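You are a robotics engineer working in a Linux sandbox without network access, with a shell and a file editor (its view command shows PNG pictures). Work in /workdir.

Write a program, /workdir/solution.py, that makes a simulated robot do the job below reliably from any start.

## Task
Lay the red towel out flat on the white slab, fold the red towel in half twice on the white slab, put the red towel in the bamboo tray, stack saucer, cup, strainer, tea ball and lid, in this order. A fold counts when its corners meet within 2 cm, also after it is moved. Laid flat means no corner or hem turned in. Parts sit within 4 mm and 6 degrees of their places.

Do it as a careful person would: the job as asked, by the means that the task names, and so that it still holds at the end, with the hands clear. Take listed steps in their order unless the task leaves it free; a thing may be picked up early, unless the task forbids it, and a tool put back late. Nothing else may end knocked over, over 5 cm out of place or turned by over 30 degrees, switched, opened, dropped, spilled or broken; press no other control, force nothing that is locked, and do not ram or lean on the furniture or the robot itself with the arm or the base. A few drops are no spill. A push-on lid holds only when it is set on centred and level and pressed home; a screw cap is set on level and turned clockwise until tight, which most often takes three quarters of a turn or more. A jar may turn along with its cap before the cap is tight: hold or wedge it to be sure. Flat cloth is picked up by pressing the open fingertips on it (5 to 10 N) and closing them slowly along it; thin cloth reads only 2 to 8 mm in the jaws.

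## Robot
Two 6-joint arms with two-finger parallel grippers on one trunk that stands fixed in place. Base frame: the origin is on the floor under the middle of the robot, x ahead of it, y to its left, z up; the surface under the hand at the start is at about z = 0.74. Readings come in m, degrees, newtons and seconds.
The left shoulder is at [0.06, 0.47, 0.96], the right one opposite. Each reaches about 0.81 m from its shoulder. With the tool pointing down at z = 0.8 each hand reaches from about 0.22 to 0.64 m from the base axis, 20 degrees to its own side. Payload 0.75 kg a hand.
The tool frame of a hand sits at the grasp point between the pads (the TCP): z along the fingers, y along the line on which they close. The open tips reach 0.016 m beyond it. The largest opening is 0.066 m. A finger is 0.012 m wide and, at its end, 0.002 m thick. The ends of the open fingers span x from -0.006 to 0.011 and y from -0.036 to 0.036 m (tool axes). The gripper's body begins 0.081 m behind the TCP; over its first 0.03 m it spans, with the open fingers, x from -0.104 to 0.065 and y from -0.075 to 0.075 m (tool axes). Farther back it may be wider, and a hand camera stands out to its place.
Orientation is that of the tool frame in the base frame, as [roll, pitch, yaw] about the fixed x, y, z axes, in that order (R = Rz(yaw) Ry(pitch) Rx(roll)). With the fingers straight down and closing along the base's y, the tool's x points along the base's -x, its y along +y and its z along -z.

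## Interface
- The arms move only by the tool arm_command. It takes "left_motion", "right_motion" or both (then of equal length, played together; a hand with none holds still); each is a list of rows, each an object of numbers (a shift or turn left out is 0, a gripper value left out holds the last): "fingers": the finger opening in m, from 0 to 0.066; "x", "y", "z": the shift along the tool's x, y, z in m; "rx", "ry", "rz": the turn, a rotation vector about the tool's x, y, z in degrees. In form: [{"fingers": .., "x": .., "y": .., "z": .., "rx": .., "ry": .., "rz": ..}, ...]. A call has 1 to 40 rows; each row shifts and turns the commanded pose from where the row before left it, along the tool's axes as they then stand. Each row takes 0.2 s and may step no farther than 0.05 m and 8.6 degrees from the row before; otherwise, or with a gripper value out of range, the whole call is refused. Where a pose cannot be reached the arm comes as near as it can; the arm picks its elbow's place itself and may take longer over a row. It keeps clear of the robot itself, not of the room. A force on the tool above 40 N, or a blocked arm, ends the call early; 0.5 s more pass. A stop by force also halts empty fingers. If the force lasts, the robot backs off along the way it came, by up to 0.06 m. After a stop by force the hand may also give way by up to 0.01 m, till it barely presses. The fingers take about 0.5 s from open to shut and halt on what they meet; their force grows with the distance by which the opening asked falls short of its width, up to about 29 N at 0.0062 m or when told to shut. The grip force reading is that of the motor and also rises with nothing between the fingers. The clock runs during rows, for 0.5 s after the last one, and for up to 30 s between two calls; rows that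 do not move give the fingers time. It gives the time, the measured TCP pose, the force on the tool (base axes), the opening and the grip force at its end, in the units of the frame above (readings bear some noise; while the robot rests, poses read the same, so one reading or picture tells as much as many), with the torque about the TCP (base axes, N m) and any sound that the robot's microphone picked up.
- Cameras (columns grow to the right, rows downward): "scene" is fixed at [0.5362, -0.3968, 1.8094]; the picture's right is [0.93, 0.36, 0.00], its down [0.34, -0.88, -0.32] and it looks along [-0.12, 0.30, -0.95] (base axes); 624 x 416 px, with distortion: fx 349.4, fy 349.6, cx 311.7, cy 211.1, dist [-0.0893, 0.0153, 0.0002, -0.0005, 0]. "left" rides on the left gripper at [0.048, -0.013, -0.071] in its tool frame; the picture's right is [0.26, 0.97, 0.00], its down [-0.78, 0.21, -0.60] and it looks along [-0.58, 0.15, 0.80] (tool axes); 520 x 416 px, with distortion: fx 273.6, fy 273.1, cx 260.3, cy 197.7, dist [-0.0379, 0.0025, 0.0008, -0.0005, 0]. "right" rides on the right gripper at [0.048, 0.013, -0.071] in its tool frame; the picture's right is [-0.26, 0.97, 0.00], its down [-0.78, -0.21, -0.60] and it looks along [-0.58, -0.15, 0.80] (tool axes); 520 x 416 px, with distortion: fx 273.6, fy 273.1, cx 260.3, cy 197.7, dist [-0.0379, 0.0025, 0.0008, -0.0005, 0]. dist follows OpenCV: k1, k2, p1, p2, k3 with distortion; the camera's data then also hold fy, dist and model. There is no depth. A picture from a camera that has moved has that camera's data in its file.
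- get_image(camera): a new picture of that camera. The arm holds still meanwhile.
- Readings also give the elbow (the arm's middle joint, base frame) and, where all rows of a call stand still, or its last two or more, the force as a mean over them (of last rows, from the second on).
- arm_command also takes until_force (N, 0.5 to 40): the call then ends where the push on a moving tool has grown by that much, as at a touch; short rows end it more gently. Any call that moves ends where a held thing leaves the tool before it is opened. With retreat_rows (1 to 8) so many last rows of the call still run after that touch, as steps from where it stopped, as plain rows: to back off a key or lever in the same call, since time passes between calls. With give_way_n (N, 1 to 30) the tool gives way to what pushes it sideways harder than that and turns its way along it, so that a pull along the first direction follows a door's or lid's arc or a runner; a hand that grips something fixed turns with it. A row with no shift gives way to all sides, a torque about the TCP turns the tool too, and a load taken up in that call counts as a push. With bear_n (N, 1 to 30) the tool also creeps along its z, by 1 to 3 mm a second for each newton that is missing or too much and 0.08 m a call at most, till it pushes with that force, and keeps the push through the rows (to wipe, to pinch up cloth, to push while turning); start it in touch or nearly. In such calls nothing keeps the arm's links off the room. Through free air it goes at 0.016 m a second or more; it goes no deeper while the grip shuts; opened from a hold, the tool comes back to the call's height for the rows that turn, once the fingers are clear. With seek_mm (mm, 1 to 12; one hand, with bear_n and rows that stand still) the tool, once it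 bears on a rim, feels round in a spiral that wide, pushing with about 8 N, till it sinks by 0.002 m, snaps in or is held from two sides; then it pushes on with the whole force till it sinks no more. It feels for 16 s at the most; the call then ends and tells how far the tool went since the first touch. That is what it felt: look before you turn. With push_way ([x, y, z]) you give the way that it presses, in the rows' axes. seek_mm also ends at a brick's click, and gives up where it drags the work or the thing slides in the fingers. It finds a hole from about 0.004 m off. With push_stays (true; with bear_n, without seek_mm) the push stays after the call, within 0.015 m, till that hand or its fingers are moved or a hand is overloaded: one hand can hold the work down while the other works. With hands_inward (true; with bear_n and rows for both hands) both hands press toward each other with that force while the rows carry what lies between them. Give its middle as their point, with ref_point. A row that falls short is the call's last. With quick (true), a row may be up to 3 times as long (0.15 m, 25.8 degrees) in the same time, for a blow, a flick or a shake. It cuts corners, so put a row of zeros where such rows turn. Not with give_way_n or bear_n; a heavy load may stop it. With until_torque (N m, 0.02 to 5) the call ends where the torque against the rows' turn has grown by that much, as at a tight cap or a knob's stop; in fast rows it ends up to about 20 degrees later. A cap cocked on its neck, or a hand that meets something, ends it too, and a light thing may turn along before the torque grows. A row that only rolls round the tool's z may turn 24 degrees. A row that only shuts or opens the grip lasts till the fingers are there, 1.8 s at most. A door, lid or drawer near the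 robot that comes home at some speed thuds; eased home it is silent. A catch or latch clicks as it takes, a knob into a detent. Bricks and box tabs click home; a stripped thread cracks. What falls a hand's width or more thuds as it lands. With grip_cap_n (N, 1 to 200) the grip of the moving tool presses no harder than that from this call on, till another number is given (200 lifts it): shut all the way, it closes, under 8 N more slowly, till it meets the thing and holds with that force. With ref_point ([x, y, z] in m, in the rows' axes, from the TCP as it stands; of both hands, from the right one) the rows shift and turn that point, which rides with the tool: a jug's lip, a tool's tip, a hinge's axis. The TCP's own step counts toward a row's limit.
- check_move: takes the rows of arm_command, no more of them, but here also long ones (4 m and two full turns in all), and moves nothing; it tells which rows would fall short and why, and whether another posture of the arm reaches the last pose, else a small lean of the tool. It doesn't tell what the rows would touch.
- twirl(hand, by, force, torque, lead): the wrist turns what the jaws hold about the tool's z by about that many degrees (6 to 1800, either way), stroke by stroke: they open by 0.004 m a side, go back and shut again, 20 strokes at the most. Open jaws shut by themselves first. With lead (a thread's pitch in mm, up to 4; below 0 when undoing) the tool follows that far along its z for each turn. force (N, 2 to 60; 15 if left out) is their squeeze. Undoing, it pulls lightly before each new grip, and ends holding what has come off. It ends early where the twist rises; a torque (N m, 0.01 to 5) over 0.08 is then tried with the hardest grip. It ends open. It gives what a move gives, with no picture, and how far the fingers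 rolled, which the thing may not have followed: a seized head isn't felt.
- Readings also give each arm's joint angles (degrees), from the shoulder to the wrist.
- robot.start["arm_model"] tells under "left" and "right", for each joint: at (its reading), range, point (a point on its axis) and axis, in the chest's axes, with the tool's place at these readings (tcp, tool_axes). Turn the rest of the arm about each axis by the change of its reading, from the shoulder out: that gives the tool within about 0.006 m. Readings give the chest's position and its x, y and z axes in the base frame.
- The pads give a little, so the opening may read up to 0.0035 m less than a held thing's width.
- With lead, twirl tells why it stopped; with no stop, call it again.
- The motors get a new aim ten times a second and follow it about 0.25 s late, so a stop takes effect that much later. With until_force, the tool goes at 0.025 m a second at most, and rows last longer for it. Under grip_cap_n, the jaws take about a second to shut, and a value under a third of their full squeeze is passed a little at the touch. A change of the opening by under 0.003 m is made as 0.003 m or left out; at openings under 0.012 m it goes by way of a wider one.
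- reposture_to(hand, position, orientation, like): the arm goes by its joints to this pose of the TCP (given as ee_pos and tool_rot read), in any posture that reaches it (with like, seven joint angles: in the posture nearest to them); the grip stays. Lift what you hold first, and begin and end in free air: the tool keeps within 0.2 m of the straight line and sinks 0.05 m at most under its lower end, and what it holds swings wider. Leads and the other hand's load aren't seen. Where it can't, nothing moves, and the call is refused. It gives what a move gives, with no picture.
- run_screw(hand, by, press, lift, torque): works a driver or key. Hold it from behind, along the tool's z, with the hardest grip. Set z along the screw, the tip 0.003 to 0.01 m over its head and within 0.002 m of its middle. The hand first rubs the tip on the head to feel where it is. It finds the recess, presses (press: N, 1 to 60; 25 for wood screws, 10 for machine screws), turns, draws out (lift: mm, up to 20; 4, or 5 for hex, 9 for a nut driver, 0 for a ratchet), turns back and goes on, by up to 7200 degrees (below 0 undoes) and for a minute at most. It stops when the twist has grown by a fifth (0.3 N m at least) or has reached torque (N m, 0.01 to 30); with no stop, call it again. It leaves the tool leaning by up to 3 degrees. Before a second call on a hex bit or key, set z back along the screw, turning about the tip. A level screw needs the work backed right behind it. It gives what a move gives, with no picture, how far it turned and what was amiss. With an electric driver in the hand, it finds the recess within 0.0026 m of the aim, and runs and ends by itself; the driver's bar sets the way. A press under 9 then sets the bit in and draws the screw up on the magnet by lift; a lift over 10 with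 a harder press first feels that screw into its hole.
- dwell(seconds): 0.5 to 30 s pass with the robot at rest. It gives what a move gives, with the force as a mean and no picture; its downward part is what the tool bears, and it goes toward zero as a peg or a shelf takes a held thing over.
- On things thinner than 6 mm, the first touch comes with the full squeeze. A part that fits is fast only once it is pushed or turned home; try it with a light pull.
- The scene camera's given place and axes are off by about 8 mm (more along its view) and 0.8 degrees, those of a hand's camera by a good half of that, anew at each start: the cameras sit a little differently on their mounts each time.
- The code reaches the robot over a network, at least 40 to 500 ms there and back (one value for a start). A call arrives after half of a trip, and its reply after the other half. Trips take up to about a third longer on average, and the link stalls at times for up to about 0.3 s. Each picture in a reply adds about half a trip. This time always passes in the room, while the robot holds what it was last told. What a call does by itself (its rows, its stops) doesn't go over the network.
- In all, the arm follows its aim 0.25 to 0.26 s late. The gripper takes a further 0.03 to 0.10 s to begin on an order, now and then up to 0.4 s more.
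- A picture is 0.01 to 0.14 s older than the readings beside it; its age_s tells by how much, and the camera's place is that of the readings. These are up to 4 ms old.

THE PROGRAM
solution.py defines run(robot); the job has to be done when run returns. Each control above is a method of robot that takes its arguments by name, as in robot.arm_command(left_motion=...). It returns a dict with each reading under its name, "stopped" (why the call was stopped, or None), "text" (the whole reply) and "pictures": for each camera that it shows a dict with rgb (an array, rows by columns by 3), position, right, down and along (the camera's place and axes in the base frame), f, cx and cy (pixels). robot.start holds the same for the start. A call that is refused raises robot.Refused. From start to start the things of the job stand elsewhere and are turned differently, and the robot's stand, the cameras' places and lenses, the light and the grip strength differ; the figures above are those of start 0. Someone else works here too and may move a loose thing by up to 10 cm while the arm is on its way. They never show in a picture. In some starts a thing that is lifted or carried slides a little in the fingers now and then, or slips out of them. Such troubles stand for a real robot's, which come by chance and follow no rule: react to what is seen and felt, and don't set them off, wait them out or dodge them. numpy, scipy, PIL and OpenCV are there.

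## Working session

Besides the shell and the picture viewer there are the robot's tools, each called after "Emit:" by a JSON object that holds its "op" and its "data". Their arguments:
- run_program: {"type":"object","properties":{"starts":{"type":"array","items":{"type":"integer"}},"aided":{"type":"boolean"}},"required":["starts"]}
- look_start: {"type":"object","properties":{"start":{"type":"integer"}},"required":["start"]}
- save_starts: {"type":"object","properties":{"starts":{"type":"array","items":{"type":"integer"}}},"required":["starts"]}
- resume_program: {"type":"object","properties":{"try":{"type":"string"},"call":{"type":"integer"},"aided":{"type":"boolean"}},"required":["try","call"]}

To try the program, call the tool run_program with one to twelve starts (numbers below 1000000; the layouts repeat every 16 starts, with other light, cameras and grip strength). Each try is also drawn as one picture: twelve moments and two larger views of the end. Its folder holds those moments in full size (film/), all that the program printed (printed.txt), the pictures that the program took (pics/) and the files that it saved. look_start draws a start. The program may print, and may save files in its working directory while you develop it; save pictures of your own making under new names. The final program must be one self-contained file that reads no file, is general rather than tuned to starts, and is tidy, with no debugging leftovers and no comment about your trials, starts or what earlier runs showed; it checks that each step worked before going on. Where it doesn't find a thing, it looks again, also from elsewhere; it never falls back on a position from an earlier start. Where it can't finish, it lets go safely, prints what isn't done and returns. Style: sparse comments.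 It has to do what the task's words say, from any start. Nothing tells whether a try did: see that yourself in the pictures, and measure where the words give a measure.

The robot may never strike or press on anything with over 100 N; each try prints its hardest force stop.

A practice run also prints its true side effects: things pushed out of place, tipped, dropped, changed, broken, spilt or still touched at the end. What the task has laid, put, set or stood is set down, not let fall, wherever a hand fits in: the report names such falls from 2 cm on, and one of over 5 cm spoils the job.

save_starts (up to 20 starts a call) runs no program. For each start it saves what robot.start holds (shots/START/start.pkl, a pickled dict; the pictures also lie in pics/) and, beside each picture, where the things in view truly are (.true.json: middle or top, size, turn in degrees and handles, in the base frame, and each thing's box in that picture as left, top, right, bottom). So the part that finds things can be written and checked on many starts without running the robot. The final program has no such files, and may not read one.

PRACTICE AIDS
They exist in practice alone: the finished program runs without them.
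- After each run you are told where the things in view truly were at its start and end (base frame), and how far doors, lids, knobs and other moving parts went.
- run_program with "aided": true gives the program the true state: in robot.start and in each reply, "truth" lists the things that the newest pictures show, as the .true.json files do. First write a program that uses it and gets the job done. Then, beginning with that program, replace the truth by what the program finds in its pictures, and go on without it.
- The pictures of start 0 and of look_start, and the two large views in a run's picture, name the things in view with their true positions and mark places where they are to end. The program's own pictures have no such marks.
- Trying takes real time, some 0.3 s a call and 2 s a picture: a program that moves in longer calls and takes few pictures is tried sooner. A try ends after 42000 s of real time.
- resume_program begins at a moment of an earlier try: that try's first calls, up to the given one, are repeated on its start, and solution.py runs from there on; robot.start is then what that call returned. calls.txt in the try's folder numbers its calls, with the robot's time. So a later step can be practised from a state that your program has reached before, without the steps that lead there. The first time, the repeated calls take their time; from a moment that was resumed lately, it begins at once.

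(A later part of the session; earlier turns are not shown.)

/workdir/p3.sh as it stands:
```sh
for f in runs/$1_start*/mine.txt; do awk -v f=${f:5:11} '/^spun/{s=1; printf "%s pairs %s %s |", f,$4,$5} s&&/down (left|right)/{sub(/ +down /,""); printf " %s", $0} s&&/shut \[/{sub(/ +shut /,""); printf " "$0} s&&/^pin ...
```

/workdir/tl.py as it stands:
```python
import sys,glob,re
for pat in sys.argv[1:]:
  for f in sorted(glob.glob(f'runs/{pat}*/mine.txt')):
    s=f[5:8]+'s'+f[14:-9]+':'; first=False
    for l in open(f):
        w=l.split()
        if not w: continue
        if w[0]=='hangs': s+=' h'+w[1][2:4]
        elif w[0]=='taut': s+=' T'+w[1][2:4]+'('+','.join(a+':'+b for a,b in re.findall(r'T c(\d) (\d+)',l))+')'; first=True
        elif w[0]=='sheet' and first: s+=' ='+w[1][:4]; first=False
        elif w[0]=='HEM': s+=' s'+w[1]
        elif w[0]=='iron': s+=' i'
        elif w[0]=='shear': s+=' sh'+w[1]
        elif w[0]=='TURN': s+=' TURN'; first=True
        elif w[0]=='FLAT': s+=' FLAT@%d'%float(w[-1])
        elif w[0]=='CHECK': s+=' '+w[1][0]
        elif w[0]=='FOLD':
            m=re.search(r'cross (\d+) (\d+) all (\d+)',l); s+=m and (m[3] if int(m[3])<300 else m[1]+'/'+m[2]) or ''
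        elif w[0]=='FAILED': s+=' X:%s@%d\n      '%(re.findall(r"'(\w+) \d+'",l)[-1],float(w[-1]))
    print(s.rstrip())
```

```bash
cd /workdir && ls && wc -l src/*.py | tail -80 && cat mk.sh && python3 tl.py 172
```

```text
__pycache__
after.py
an1.py
an2.py
an3.py
an4.py
an5.py
an6.py
an7.py
an8.py
bl.py
bl2.py
both.py
callat.py
cat2.py
chain.py
corners.pkl
corners.py
crop.py
cz.py
d1.py
d2.py
d3.py
dog.txt
dry.py
ears.py
ed.py
f1.py
f2.sh
first.py
first2.py
firsts.py
fz.py
g.py
hg.py
hp.py
hs.py
hv.py
hz.py
ir.py
k1.py
k2.py
lay.py
lib.py
mk.sh
mont.py
moved.py
off.py
old
p2.py
p3.py
p3.sh
p4.py
pick.py
pics
pin.py
pv.py
raw.py
runs
sh.py
shots
solution.py
src
start0
sum.py
sum.sh
sw.py
t1.py
t10.py
t11.py
t12.py
t13.py
t14.py
t15.py
t16.py
t17.py
t2.py
t3.py
t4.py
t5.py
t6.py
t7.py
t8.py
t9.py
tl.py
tv.py
v
variant.txt
wid.py
z.py
zh.py
zs.py
zz.py
   302 src/base.py
   119 src/calib.py
   118 src/cam.py
   163 src/cloth.py
   172 src/dev.py
    28 src/e1.py
    28 src/e10.py
    29 src/e11.py
    33 src/e12.py
    15 src/e13.py
    29 src/e14.py
    27 src/e15.py
    30 src/e16.py
    32 src/e17.py
    23 src/e18.py
    20 src/e19.py
    53 src/e2.py
    17 src/e20.py
    15 src/e21.py
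    38 src/e22.py
    29 src/e23.py
    23 src/e24.py
    11 src/e25.py
    31 src/e26.py
    21 src/e27.py
    13 src/e28.py
    16 src/e29.py
    17 src/e3.py
    23 src/e30.py
    23 src/e31.py
    16 src/e32.py
    36 src/e33.py
    14 src/e34.py
     4 src/e35.py
    26 src/e36.py
    18 src/e4.py
     7 src/e40.py
    10 src/e41.py
    24 src/e42.py
    17 src/e43.py
    37 src/e44.py
    15 src/e45.py
     7 src/e46.py
    26 src/e47.py
    38 src/e48.py
     7 src/e49.py
    44 src/e5.py
    21 src/e50.py
    28 src/e51.py
    31 src/e52.py
    34 src/e53.py
     8 src/e54.py
    25 src/e55.py
    46 src/e56.py
    13 src/e57.py
    23 src/e58.py
     9 src/e59.py
    53 src/e6.py
     9 src/e60.py
    18 src/e61.py
    20 src/e62.py
    16 src/e63.py
     9 src/e64.py
    22 src/e7.py
    35 src/e8.py
     8 src/e9.py
   394 src/flat.py
    86 src/fold.py
   173 src/fold_old.py
    57 src/main.py
   181 src/parts.py
   143 src/ridge.py
   311 src/tea.py
   311 src/tea_roll.py
   155 src/towel.py
    74 src/tray.py
    73 src/x.py
  4230 total
#!/bin/bash
cd /workdir; f=""; for n in "$@"; do f="$f src/$n.py"; done; cat $f > solution.py; python3 -m py_compile solution.py && date
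172s67: h22 h45 T43(0:17,2:39) T31(3:4,2:38) =0.69 s6 s6 s2 s2 s2 s3 s3 TURN =0.88 s6 i s1 i i sh-2(-2) FLAT@560 T5/6 X:second_fold@644
       TURN =0.87 s6 s1 i i sh-3(-2) FLAT@841 T9/3 F36 X:folded@953
       X:put_towel_away@956
172s68: h45 T43(2:14,0:25) T30(2:14,3:34) =0.78 s6 X:flatten@217
       h44 T38(2:45,0:24) h33 T38(2:29,0:27) h40 T43(2:28,0:26) T31(1:28,0:25) =0.79 s6 s1 s3 TURN =0.89 s6 s2 i i sh4(0) sh-1(-4) FLAT@686 T9/14 T20 T19
172s69: h41 T43(0:29,2:22) T32(3:18,2:22) =0.79 s6 s2 s3 s2 s3 i s3 i s1 i i sh3(5) FLAT@418 T5/5 T15 T11
172s70: h43 T42(0:23,2:29) T32(0:23,1:25) =0.78 X:flatten@169
       h45 T40(0:21,2:28) h42 T43(0:20,2:22) T31(3:13,2:23) =0.78 s6 s2 s3 TURN =0.85 s6 s2 s2 i i sh2(-2) FLAT@588 T9/22 X:second_fold@662
       TURN =0.89 s6 s2 s3 TURN =0.89 s6 s2 i s2
172s72: h45 T43(0:23,2:17) T34(3:8,2:18) =0.89 s6 s1 i s2 i i sh4(5) sh-1(2) FLAT@332 T2/5 T23 T20 X:stow@459
       h40 T40(2:28,0:41) h45 X:draw@565
       =0.59 h42 T37(2:23,0:33) h39 T37(2:23,0:25) h43 T42(2:25,0:25) T31(2:25,3:24) =0.76 s6 s2 s1 s0 s1 TURN
172s73: h45 T42(0:22,2:17) T29(0:22,1:23) =0.45 X:flatten@174
       h45 T42(0:30,2:17) T29(3:31,2:17) =0.79 s6 s1 s1 s0 i s1 i i sh-6(-6) sh-3(-2) FLAT@533 T5/7 X:second_fold@601
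       TURN X:turn_over@687
       =0.47 h30 h39 T36(0:23,2:31) h44 T42(0:20,2:29) T29(0:20,1:31) =0.82 s6 s2 s0
172s74: h38 T36(2:102,0:20) h42 T42(2:8,0:19) T33(2:8,3:7) =0.79 s0 TURN =0.88 s6 s1 i i sh-4(-2) sh-2(0) FLAT@436 T2/13 F116 X:folded@530
       h39 T39(0:19,2:59) h45 T43(0:18,2:20) T33(0:18,1:18) =0.88 s6 s2 i i sh-8(-8) sh-2(-4) FLAT@843 T10/7 T30 T22
172s75: h45 T42(0:16,2:15) T33(0:3,1:1) =0.82 s6 s0 s1 s1 s1 TURN =0.64 s6 TURN =0.89 s6 s2 i i sh-1(-3) FLAT@503 T2/2 T17 T8
172s76: h42 T39(2:24,0:18) h45 T42(2:33,0:19) T31(2:34,3:25) =0.80 s6 s1 s1 i i sh-6(-3) sh0(3) FLAT@433 T5/6 T14 T13
172s77: h36 T36(2:74,0:30) h45 T43(2:24,0:30) T33(1:25,0:30) =0.89 s6 s1 i i sh3(3) FLAT@358 T8/4 T36 T20 X:stow@491
       h41 T38(0:28,2:54) h40 T38(0:28,2:13) h37 T38(0:22,2:15) h45 T43(0:22,2:12) T33(3:13,2:16) =0.87 s6 s1 s1 s3 TURN =0.80 s6 s6
172s78: h42 T42(0:13,2:35) T31(3:29,2:36) =0.81 s6 s2 i s2 i i sh-2(1) FLAT@343 T7/5 T20 T16 X:stow@490
       h45 T35(2:21,0:54) h39 T36(2:21,3:93) h40 T36(1:28,3:103) h42 X:draw@761
       =0.59 h35 T30(0:15,2:98) h44 T43(0:14,2:30) T32(3:8,2:30) =0.82 s6
172s79: h37 T38(1:73,0:22) h45 T43(2:32,0:21) T32(2:32,3:3) =0.94 s1 s0 TURN =0.82 s6 i s1 s1 i i sh-0(0) FLAT@547 T5/11 T24 T16
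```

```bash
cd /workdir && bash p3.sh 172; T=laid,freed,FOLD2 python3 d3.py 172; cat src/fold.py src/ridge.py src/main.py src/e62.py
```

```text
172_start67 pairs 393 392 | L [1.1 2.4 6.2] t 33 R [-0.8 -1.8 2.5] t 32 [(0.0024, 32.8), (0.0032, 33.1)] => 0.0024 0.0032
172_start67 pairs 390 396 | L [1.2 2.8 7.6] t 33 R [-2.4 1.4 5.9] t 32 [(0.0036, 9.4), (0.0062, 5.6)] => 0.0028 0.0042
172_start68 pairs 393 390 | L [-0.5 4.5 10.6] t 33 R [-5.1 -1.4 8.4] t 32 [(0.0035, 32.8), (0.0035, 33.0)] => 0.0035 0.0035
172_start69 pairs 394 395 | L [1.3 1.4 7.1] t 32 R [-3.4 0.3 7.5] t 32 [(0.0029, 32.7), (0.0036, 33.3)] => 0.0029 0.0036
172_start70 pairs 378 391 | L [1. 2.6 7.7] t 33 R [-2.9 0.9 3.1] t 32 [(0.0041, 6.6), (0.0026, 30.7)] => 0.0026 0.0026
172_start72 pairs 392 395 | L [-0.7 -0.4 -0.2] t 32 R [-3.7 0.5 8.5] t 26 [(0.0037, 23.2), (0.0053, 6.4)] => 0.0037 0.0044
172_start73 pairs 394 394 | L [0.8 5. 7.7] t 33 R [-5.8 1. 6.5] t 32 [(0.006, 6.7), (0.0025, 24.5)] => 0.0041 0.0025
172_start74 pairs 393 392 | L [-0.4 -0.2 0. ] t 32 R [-2.8 1.4 6.8] t 32 [(0.0028, 33.0), (0.0038, 6.6)] => 0.0028 0.0032
172_start74 pairs 393 391 | L [-0.5 1.3 3.6] t 32 R [-0.1 0.1 1.4] t 32 [(0.0028, 32.7), (0.0049, 8.2)] => 0.0028 0.0038
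172_start75 pairs 394 392 | L [-0.1 -0.6 -0.7] t 32 R [-4.5 0.4 6.1] t 32 [(0.005, 7.3), (0.0054, 5.7)] => 0.0038 0.0045
172_start76 pairs 392 392 | L [2.7 1.8 4.1] t 33 R [ 1.2 -1.1 1.2] t 32 [(0.0049, 3.8), (0.0043, 32.8)] => 0.0036 0.0043
172_start77 pairs 394 392 | L [-1. -0.1 0.4] t 32 R [-2.3 -0.8 3.2] t 30 [(0.0046, 4.3), (0.0046, 6.8)] => 0.0029 0.0041
172_start78 pairs 390 396 | L [0.7 1.4 0.6] t 32 R [-2.6 1.2 3.8] t 32 [(0.0059, 4.8), (0.005, 6.2)] => 0.004 0.004
172_start79 pairs 393 390 | L [-1.5 1.3 1.3] t 32 R [-1.8 -1. 2.4] t 32 [(0.004, 10.8), (0.0046, 5.9)] => 0.0032 0.004
== laid x [-167. -183. -185. -173.] y [67. 54. 52. 70.] z [ 1.  2.  5. 10.] all [28, 23, 18, 21, 117, 30, 14, 16, 32, 19, 25]
   172s67  -168 -179 -181 -163 |    61   55   61   78 |     1    4    4    8 | 28  hands [-6, -65, 18] [-3, 40, 20] 0.0028 0.0038
   172s68  -167 -171 -176 -160 |    80   78   76   88 |     1    7    8   20 | 23  hands [-7, -55, 11] [-4, 45, 18] 0.0038 0.003
   172s69  -168 -185 -181 -179 |    63   57   56   56 |     1    1    3    5 | 18  hands [0, -52, 18] [-5, 48, 18] 0.0025 0.0029
   172s72  -171 -189 -191 -181 |    65   59   57   71 |     1    1    2    6 | 21  hands [-9, -55, 15] [-8, 45, 18] 0.0039 0.0037
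   172s74  -171 -212 -210 -182 |    68  -28  -43   59 |     4    1    1   12 | 117  hands [-4, -60, 17] [2, 48, 11] 0.0028 0.0021
   172s74  -165 -184 -189 -173 |    85   63   67   73 |     1    1    5    9 | 30  hands [-8, -56, 14] [-5, 45, 17] 0.0028 0.0032
   172s75  -167 -175 -177 -170 |    78   72   72   77 |     1    5    8    7 | 14  hands [-5, -54, 17] [-1, 47, 18] 0.0034 0.004
   172s76  -170 -177 -178 -170 |    52   49   53   57 |     1    1   10   13 | 16  hands [6, -55, 20] [-3, 46, 17] 0.0032 0.0036
   172s77  -155 -176 -178 -167 |    49   69   61   79 |     1    1    6    4 | 32  hands [-6, -54, 18] [-5, 47, 17] 0.0029 0.0034
   172s78  -168 -182 -187 -181 |    67   66   60   65 |     1    1    2   12 | 19  hands [-2, -50, 15] [-4, 49, 17] 0.0043 0.0033
   172s79  -170 -186 -189 -179 |    66   56   49   63 |     1    1    1   12 | 25  hands [-8, -56, 18] [-7, 44, 18] 0.0029 0.0032
== freed x [-160. -176. -179. -170.] y [63. 50. 49. 67.] z [1. 2. 4. 9.] all [36, 20, 15, 23, 116, 30, 17, 14, 36, 20, 24]
   172s67  -162 -174 -180 -159 |    50   44   51   76 |     1    3    3    7 | 36  hands [24, -61, 65] [28, 42, 73] 0.0502 0.05
   172s68  -160 -165 -174 -159 |    82   81   79   88 |     1    6    8   19 | 20  hands [18, -55, 62] [29, 52, 72] 0.05 0.0505
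   172s69  -173 -187 -184 -180 |    50   46   46   52 |     1    2    4    4 | 15  hands [21, -56, 70] [27, 44, 71] 0.0504 0.05
   172s72  -159 -178 -180 -176 |    44   37   35   49 |     1    1    1    6 | 23  hands [23, -57, 67] [28, 45, 73] 0.0504 0.0497
   172s74  -172 -207 -204 -179 |    63  -35  -49   53 |     6    1    1   11 | 116  hands [23, -56, 70] [26, 47, 76] 0.0504 0.05
   172s74  -157 -175 -181 -166 |    70   48   52   58 |     1    1    4    8 | 30  hands [25, -58, 68] [26, 45, 72] 0.0504 0.05
   172s75  -156 -167 -172 -168 |    88   83   84   86 |     1    4    7    7 | 17  hands [16, -54, 64] [31, 50, 74] 0.0497 0.0497
   172s76  -158 -168 -170 -164 |    74   71   74   78 |     1    1    9   13 | 14  hands [17, -56, 66] [27, 49, 73] 0.05 0.05
   172s77  -142 -164 -172 -165 |    55   75   67   82 |     1    1    4    3 | 36  hands [17, -57, 60] [31, 50, 73] 0.0504 0.0494
   172s78  -163 -176 -182 -180 |    60   60   58   60 |     1    1    1   10 | 20  hands [19, -62, 63] [26, 46, 72] 0.0502 0.0498
   172s79  -156 -173 -175 -170 |    54   45   38   50 |     1    1    1   13 | 24  hands [22, -56, 69] [28, 42, 72] 0.05 0.05
== FOLD2 x [-93. -99. -99. -93.] y [67. 65. 63. 70.] z [ 7. 10. 15. 18.] all [19, 11, 20, 22, 8, 13, 20, 16, 16]
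   172s68   -96  -96 -100  -91 |    63   62   60   66 |     7   13   15   25 | 19 
   172s69   -91 -102  -99  -95 |    69   67   66   70 |     7    8   10   10 | 11 
   172s72   -99 -102 -101  -92 |    59   63   61   77 |     7    9   10   11 | 20 
   172s74   -90 -102 -104  -91 |    74   56   60   65 |     7    7   13   17 | 22 
   172s75   -92  -96  -96  -94 |    70   68   70   71 |     7   12   14   14 | 8 
   172s76   -94  -99  -97  -92 |    66   64   68   70 |     7    8   15   18 | 13 
   172s77   -93  -95  -98  -94 |    62   65   56   73 |     7   20   24   23 | 20 
   172s78   -93  -98  -98  -97 |    68   70   68   68 |     8    9   21   23 | 16 
   172s79   -87  -97  -97  -91 |    74   67   62   70 |     7    7   10   20 | 16 


# ---------------------------------------------------------------- folding

ASLANT = -50.0      # heading of the strip for the second fold
TOWARD = -95.0      # heading in which the packet is drawn into the tray


def folded(rig, top, size, yaw, spare=0.0):
    """The towel as it lies, if it has this size all along its sides."""
    sheet = Sheet(top, size, yaw)
    good = np.abs(sheet.excess - [[0.003], [0.0065]]).max() < 0.0075 + spare + rig.leeway
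    print('CHECK', good, (sheet.excess * 1000).round().astype(int).tolist()); t = layers(rig, 'FOLD', sheet.middle, sheet.yaw, False) #D
    if not good:
        raise Slip
    return sheet


def first_fold(rig, corners):
    """Pinches the towel up at the middles of its short edges and lays it down toward the robot. Gives the strip and the pleat's thickness."""
    ridge = across(rig, corners[:2].mean(0), corners[2:].mean(0))
    layers(rig, 'flat', ridge.middle, ridge.yaw) #D
    ridge.take()
    pleat = min(rig.left.gap, rig.right.gap, 0.0024)
    ridge.hang(0.125, 30)
    ridge.lay([0.355, ridge.middle[1]], 180.0, 0.12, (45, 30, 25, ROLL))
    ridge.release()
    return folded(rig, stand_back(rig, 0.005), STRIP, 0.0), pleat


def second_fold(rig, strip, pleat):
    """Turns the strip till both hands can pinch it up across its middle, and lays it down with the fold left standing."""
    centre = at([near_hem(rig) + 0.165, -0.097], rig.table)
    for _ in range(3):
        if abs(strip.yaw - ASLANT) > 4 or dist(strip.middle, centre) > 0.02:
            strip = turn_strip(rig, strip, centre, ASLANT)
    layers(rig, 'spun', strip.middle, strip.yaw - 90, False) #D
    ridge = Ridge(rig, strip.middle, strip.yaw - 90, {rig.left: 0.015 - SHORT / 4, rig.right: SHORT / 4 - 0.024}, 32)
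    ridge.pinch(0.045, 0.005, drift=True)
    if not all(1.3 * pleat < h.gap < 0.0061 for h in rig.hands):
        ridge.spread(0.045, 0.005)
        raise Slip
    ridge.tighten(0.003)
    ridge.tools = {h: tool(90 * h.side, 36) for h in rig.hands}
    ridge.lead([(0, 0.035, 0)])
    ridge.show('raised', [rig.right]) #D
    ridge.hang(0.178, 28)
    ridge.middle, ridge.yaw = at([0.35, min(-0.01, rig.border - 0.2)], rig.table), -172.0
    ridge.lead([(-0.15, 0.225, 0), (-0.02, 0.225, -35)], 0.02)      # bent to and fro, the layers hang close together
    ridge.lay(ridge.middle, ridge.yaw, 0.188, (50, 31, 18, 4), 0.011)
    ridge.show('laid', []) #D
    ridge.wheel((0.12, 0.064), -112.0, 0.014)
    ridge.show('steered', []) #D
    ridge.move([(gap / 2, 0.014, 0, gap) for gap in (0.012, 0.03, 0.05)] + [(0.025, 0.08, 0, 0.05)], step=0.012, free=False)
    ridge.show('freed', [rig.right]) #D
    folded(rig, stand_back(rig, 0.005), PACKET, ridge.yaw, 0.008)
    return ridge


def stow(rig, ridge):
    """Takes the packet by its raised fold and draws it into the tray over the near rim."""
    centre, yaw = find_tray(rig)
    ridge = Ridge(rig, ridge.middle - 0.006 * direction(ridge.yaw), ridge.yaw, {rig.right: 0.0})
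    path = [astride(0.8 * gap, 0.004, gap) for gap in np.linspace(0.048, 0.012, 6)]
    for _ in range(3):
        ridge.move([astride(0.046, height, 0.048) for height in (0.07, 0.015)])
        rig.settle([rig.right], 0.002)
        ridge.move([astride(0.046, 0.004, 0.048)], step=0.005, free=False)
        ridge.show('before') #D
        ridge.move(path, step=0.006, free=False)
        ridge.move([astride(0.002, 0.006, 0)] * 2, free=False)
        ridge.show('shut'); print('   grip', rig.right.grip) #D
        if holds(rig.right):
            break
        ridge.middle = ridge.middle - 0.006 * direction(ridge.yaw)
    squeeze(rig, [rig.right])
    ridge.steer(centre - 0.2 * direction(yaw), yaw, (0.02, 0.035, 0.05, 0.05), ROLL)
    ridge.show('entry') #D
    ridge.middle = centre
    ridge.lead([(-0.04, 0.05, ROLL), (0.02, 0.04, ROLL), (0.08, 0.014, ROLL)])
    ridge.show('down') #D
    ridge.middle = centre + 0.08 * direction(yaw) + 0.008 * UP
    ridge.release()
    rig.go({rig.right: (*carry(rig.right, centre + [-0.08, 0.035, 0.25], -22, 0), OPEN)}, rest=1)
    folded(rig, with_towel(Top(rig.look(rig.right), centre + 0.012 * UP, 0.2, 0.001)), PACKET, yaw, 0.008)
    if rig.last['clock'] < 520: raise Slip #D


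# ---------------------------------------------------------------- lifting the towel by a line

ROLL = 36.0
PRESS = 4.5


class Ridge:
    """A line of the towel across the heading yaw, which each hand pinches up at its place to the left of the middle."""

    def __init__(self, rig, middle, yaw, places, lean=0.0):
        self.rig, self.middle, self.yaw, self.places = rig, at(middle, rig.table), yaw, places
        self.tools = {}
        for h, left in places.items():
            inward = -np.copysign(90, left - 0.001)
            tilt = h.tilt_for(self.middle + left * direction(yaw + 90), yaw + inward, lean)
            self.tools[h] = tool(inward, 20 if tilt is None else tilt)

    def poses(self, ahead, height, roll=0.0):
        """The jaws stand across the line, and the fingers point back by roll."""
        poses = {}
        for h, left in self.places.items():
            p = self.middle + ahead * direction(self.yaw) + left * direction(self.yaw + 90) + height * UP
            poses[h] = p, h.ease(p, about_z(np.radians(self.yaw)) @ about_y(np.radians(roll)) @ self.tools[h], 2)
        return poses

    def move(self, path, **options):
        """Along a path of (way ahead, height, roll, gap). Cloth that shifts in the jaws may stop a call."""
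        for _ in range(4):
            if self.rig.go({h: [(*self.poses(*point[:3])[h], point[3]) for point in path] for h in self.places}, **options):
                break
            path = path[min(np.argmin([abs(point[3] - h.gap) for point in path]) for h in self.places):]

    def lead(self, path, step=0.014, **options):
        draw(self.rig, [self.poses(*point) for point in path], step=step, **options)

    def pinch(self, gap, floor, press=PRESS, drift=False):
        """Gathers the cloth that lies in this gap."""
        hands = list(self.places)
        self.move([(0, height, 0, gap) for height in (0.07, 0.025)])
        self.move([(0, floor + 0.01, 0, gap)], step=0.006)
        self.rig.settle(hands, 0.0015, height=0.005)
        self.move([(0, floor, 0, gap)], step=0.005, free=False)
        for h in hands: print('   down', h.name, ((h.tip - h.goal[0]) @ about_z(np.radians(self.yaw)) * 1000).round(1), 'tilt %.0f' % np.degrees(np.arccos(-h.pose[1][2, 2]))) #D
        if drift:
            gap = self.drift(gap, floor)
        self.move([(0, floor, 0, w) for w in (gap, *np.arange(gap, 0.016, -0.0053), 0.014)], press=press)
        for h in hands * drift: self.rig.look(h, 'half shut') #D
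        self.move([(0, floor, 0, 0)] * 2, press=min(press, 2), grip_cap_n=200)
        print('   shut', [(h.gap, h.grip) for h in hands]) #D
        squeeze(self.rig, hands)
        self.show('pinched', []); print('   grip', [h.grip for h in hands]) #D

    def drift(self, gap, floor):
        """Closes the jaws slowly while the cloth slides sideways: the table then can't hold a lower layer back. Gives the gap left."""
        goals, start, aside = {h: [] for h in self.places}, self.middle, direction(self.yaw - 90)
        for row, way in enumerate(np.r_[0, np.linspace(0, 0.052, 13)]):
            self.middle = start + way * aside
            for h, pose in self.poses(0, floor).items():
                goals[h].append((*pose, gap if row < 3 else 0.014))
        self.rig.go(goals, press=8, slant=0.2 * aside, grip_cap_n=7)
        print('   drifted', [(h.gap, h.force[2], ((h.tip - self.poses(0, floor)[h][0]) @ about_z(np.radians(self.yaw)) * 1000).round(1)) for h in self.places]) #D
        return max(h.gap for h in self.places)

    def spread(self, gap, floor, press=PRESS):
        """Undoes a pinch."""
        self.move([(0, floor, 0, w) for w in np.linspace(0.014, gap, 7)], press=press)
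        self.move([(0, height, 0, gap) for height in (0.025, 0.07)], step=0.012)

    def take(self, floor=0.001):
        """Pinches up a single layer and draws it taut."""
        for _ in range(3):
            self.pinch(0.047, floor)
            if all(0.0007 < h.gap < 0.0052 for h in self.places):
                return self.tighten(0.006)
            self.spread(0.047, floor)
        raise Slip

    def peel(self, floor):
        """Pinches up the top layer of folded cloth: under a light touch the lower ones stay. True if that worked."""
        for _ in range(3):
            self.pinch(0.047, floor, 1.0)
            gaps = [h.gap for h in self.places]
            if 0.0007 < min(gaps) and max(gaps) < 0.0028:
                return True
            self.spread(0.047, floor, 2.0)
            floor += 0.0015 * (max(gaps) >= 0.0028) - 0.0025 * (min(gaps) <= 0.0007)
            self.tighten(-0.012 * (max(gaps) >= 0.0028))
        return False

    def tighten(self, by):
        self.places = {h: left - by * h.side for h, left in self.places.items()}

    def hang(self, length, roll=0.0):
        """Lifts the ridge backward, which drags the front half clear of the table without curling it."""
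        self.lead([(-back * length, up * length, back * roll) for back, up in ((0.06, 0.2), (0.27, 0.5), (0.54, 0.75), (0.77, 0.9), (0.85, 1.15))])

    def lay(self, end, yaw, length, rolls, low=0.006):
        """Lays the hanging cloth down, so fast at first that it streams behind and lands with its hems trailing."""
        self.middle, self.yaw = at(end, self.rig.table), yaw
        back, height = -0.125 - 0.9 * length, 0.012 + 1.12 * length
        swing = [(back + 0.12, height - 0.058, rolls[1]), (back + 0.215, 0.84 * length - 0.063, rolls[2])]
        self.lead([(back, height + rise, rolls[0]) for rise in (0.01, 0)], 0.02, rest=3)
        self.show('hang', []); t = self.rig.last['clock'] #D
        self.lead(swing, 0.15, turn=25, quick=True)
        print('   flung %.1f' % (self.rig.last['clock'] - t)); self.show('touch', []) #D
        self.lead(np.linspace(swing[1], [0, low, rolls[3]], 4)[1:], 0.016)

    def steer(self, end, yaw, heights, roll):
        """Draws the ridge along the table to end, turning it to this heading on the way."""
        path = []
        for self.middle, self.yaw, height in zip(*(np.linspace(a, b, len(heights) + 1)[1:] for a, b in ((self.middle, end), (self.yaw, yaw))), heights):
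            path.append(self.poses(0, height, roll))
        draw(self.rig, path, step=0.012, turn=4, free=False)

    def wheel(self, pivot, yaw, height):
        """Draws the ridge round a point (behind it, to its left) to this heading."""
        arm, path = np.array([pivot[0], -pivot[1], 0]), []
        centre = self.middle - about_z(np.radians(self.yaw)) @ arm
        for self.yaw in np.linspace(self.yaw, yaw, 6)[1:]:
            self.middle = centre + about_z(np.radians(self.yaw)) @ arm
            path.append(self.poses(0, height))
        draw(self.rig, path, step=0.012, turn=4, free=False)

    def release(self):
        self.move([astride(out, 0.006 + rise, gap) for gap, out, rise in
                   ((0.012, 0, 0), (0.03, 0, 0), (0.03, 0.018, 0.002), (0.03, 0.036, 0.01), (0.03, 0.042, 0.06))], step=0.01, free=False)

    def show(self, tag, hands=True): #D
        layers(self.rig, tag, self.middle, self.yaw) #D
        for h in (self.places if hands is True else hands): self.rig.look(h, tag) #D


def across(rig, left, right):
    """The ridge between these points of the short edges."""
    middle, yaw, width = edge_between(left, right)
    return Ridge(rig, middle, yaw + 180, {h: (0.027 - width / 2) * h.side for h in rig.hands})


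def astride(ahead, height, gap):
    """The rolled jaws with their lower fingertip there."""
    return ahead - np.cos(np.radians(ROLL)) * gap / 2, height + np.sin(np.radians(ROLL)) * gap / 2, ROLL, gap


# ---------------------------------------------------------------- the job

def put_towel_away(rig):
    """Lays the towel flat, folds and stows it, and starts over whenever a step has not come out well."""
    was_flat = False
    for attempt in range(16):
        if rig.last['clock'] > LIMIT: break #D
        folded_before, was_flat, rig.leeway = was_flat, False, 0.0003 * attempt
        try:
            slide_tray(rig, aside(rig), 0.025)
            corners = flatten(rig, folded_before or attempt % 3 == 2)
            t = truth(rig, reply=rig.seen); print('FLAT', t and t['lies_open'], t and t['top_z'], rig.last['clock']) #D
            was_flat = True
            return stow(rig, second_fold(rig, *first_fold(rig, corners)))
        except (Slip, Trouble):
            failed(rig) #D
            put_down(rig)
    raise Trouble('it did not come out neatly folded')


def return_tray(rig):
    if rig.tray_home:
        slide_tray(rig, rig.tray_home, 0.012)
        layers(rig, 'RESULT', *rig.tray_home, False) #D
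    park(rig, [rig.right])


def let_go_safely(rig):
    try:
        if rig.left.load:
            set_down(rig, rig.left, rig.left.load[0].home)
        put_down(rig)
    except (Slip, Trouble):
        rig.left.load = None
        rig.fingers(rig.hands, OPEN)


def run(robot):
    rig = Rig(robot)
    rig = RIG #D
    steps = [(survey, 4, 'finding the slab, and with it the whole job'), (put_towel_away, 1, 'folding the towel into the tray'),
             (return_tray, 3, 'putting the tray back'), (stack, 3, 'stacking the tea things'), (park, 1, 'clearing the hands')]
    for step, tries, what in steps:
        for _ in range(tries):
            try:
                step(rig)
                break
            except (Slip, Trouble) as trouble:
                failed(rig) #D
                reason = str(trouble) or 'something slipped'
                let_go_safely(rig)
        else:
            print(f'Not done: {what} ({reason}).')
            if step is survey:
                return

LIMIT, HARD, TEA = 800, 980, 720
class Stop(BaseException): pass
_sb = stand_back
def stand_back(rig, *a):
    if rig.last['clock'] > HARD and not a: raise Stop
    return _sb(rig, *a)
_stack = stack
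def stack(rig):
    if rig.last['clock'] < TEA or CUP.home is not None: _stack(rig)
_run = run
def run(robot):
    global RIG
    dog = threading.Timer(float(open('/workdir/dog.txt').read()), lambda: (save(start=robot.start, start0=rig.start0, state=keep(rig)), os._exit(3))); dog.daemon = True; dog.start()
    rig = RIG = Rig(robot); rig.start0 = robot.start
    try:
        _run(robot); rig.look(None, 'end')
        if robot.start.get('truth') and LID.placed: tea_report(rig)
    except Stop: print('STOP')
    finally: save(start=robot.start, start0=rig.start0, state=keep(rig))
```

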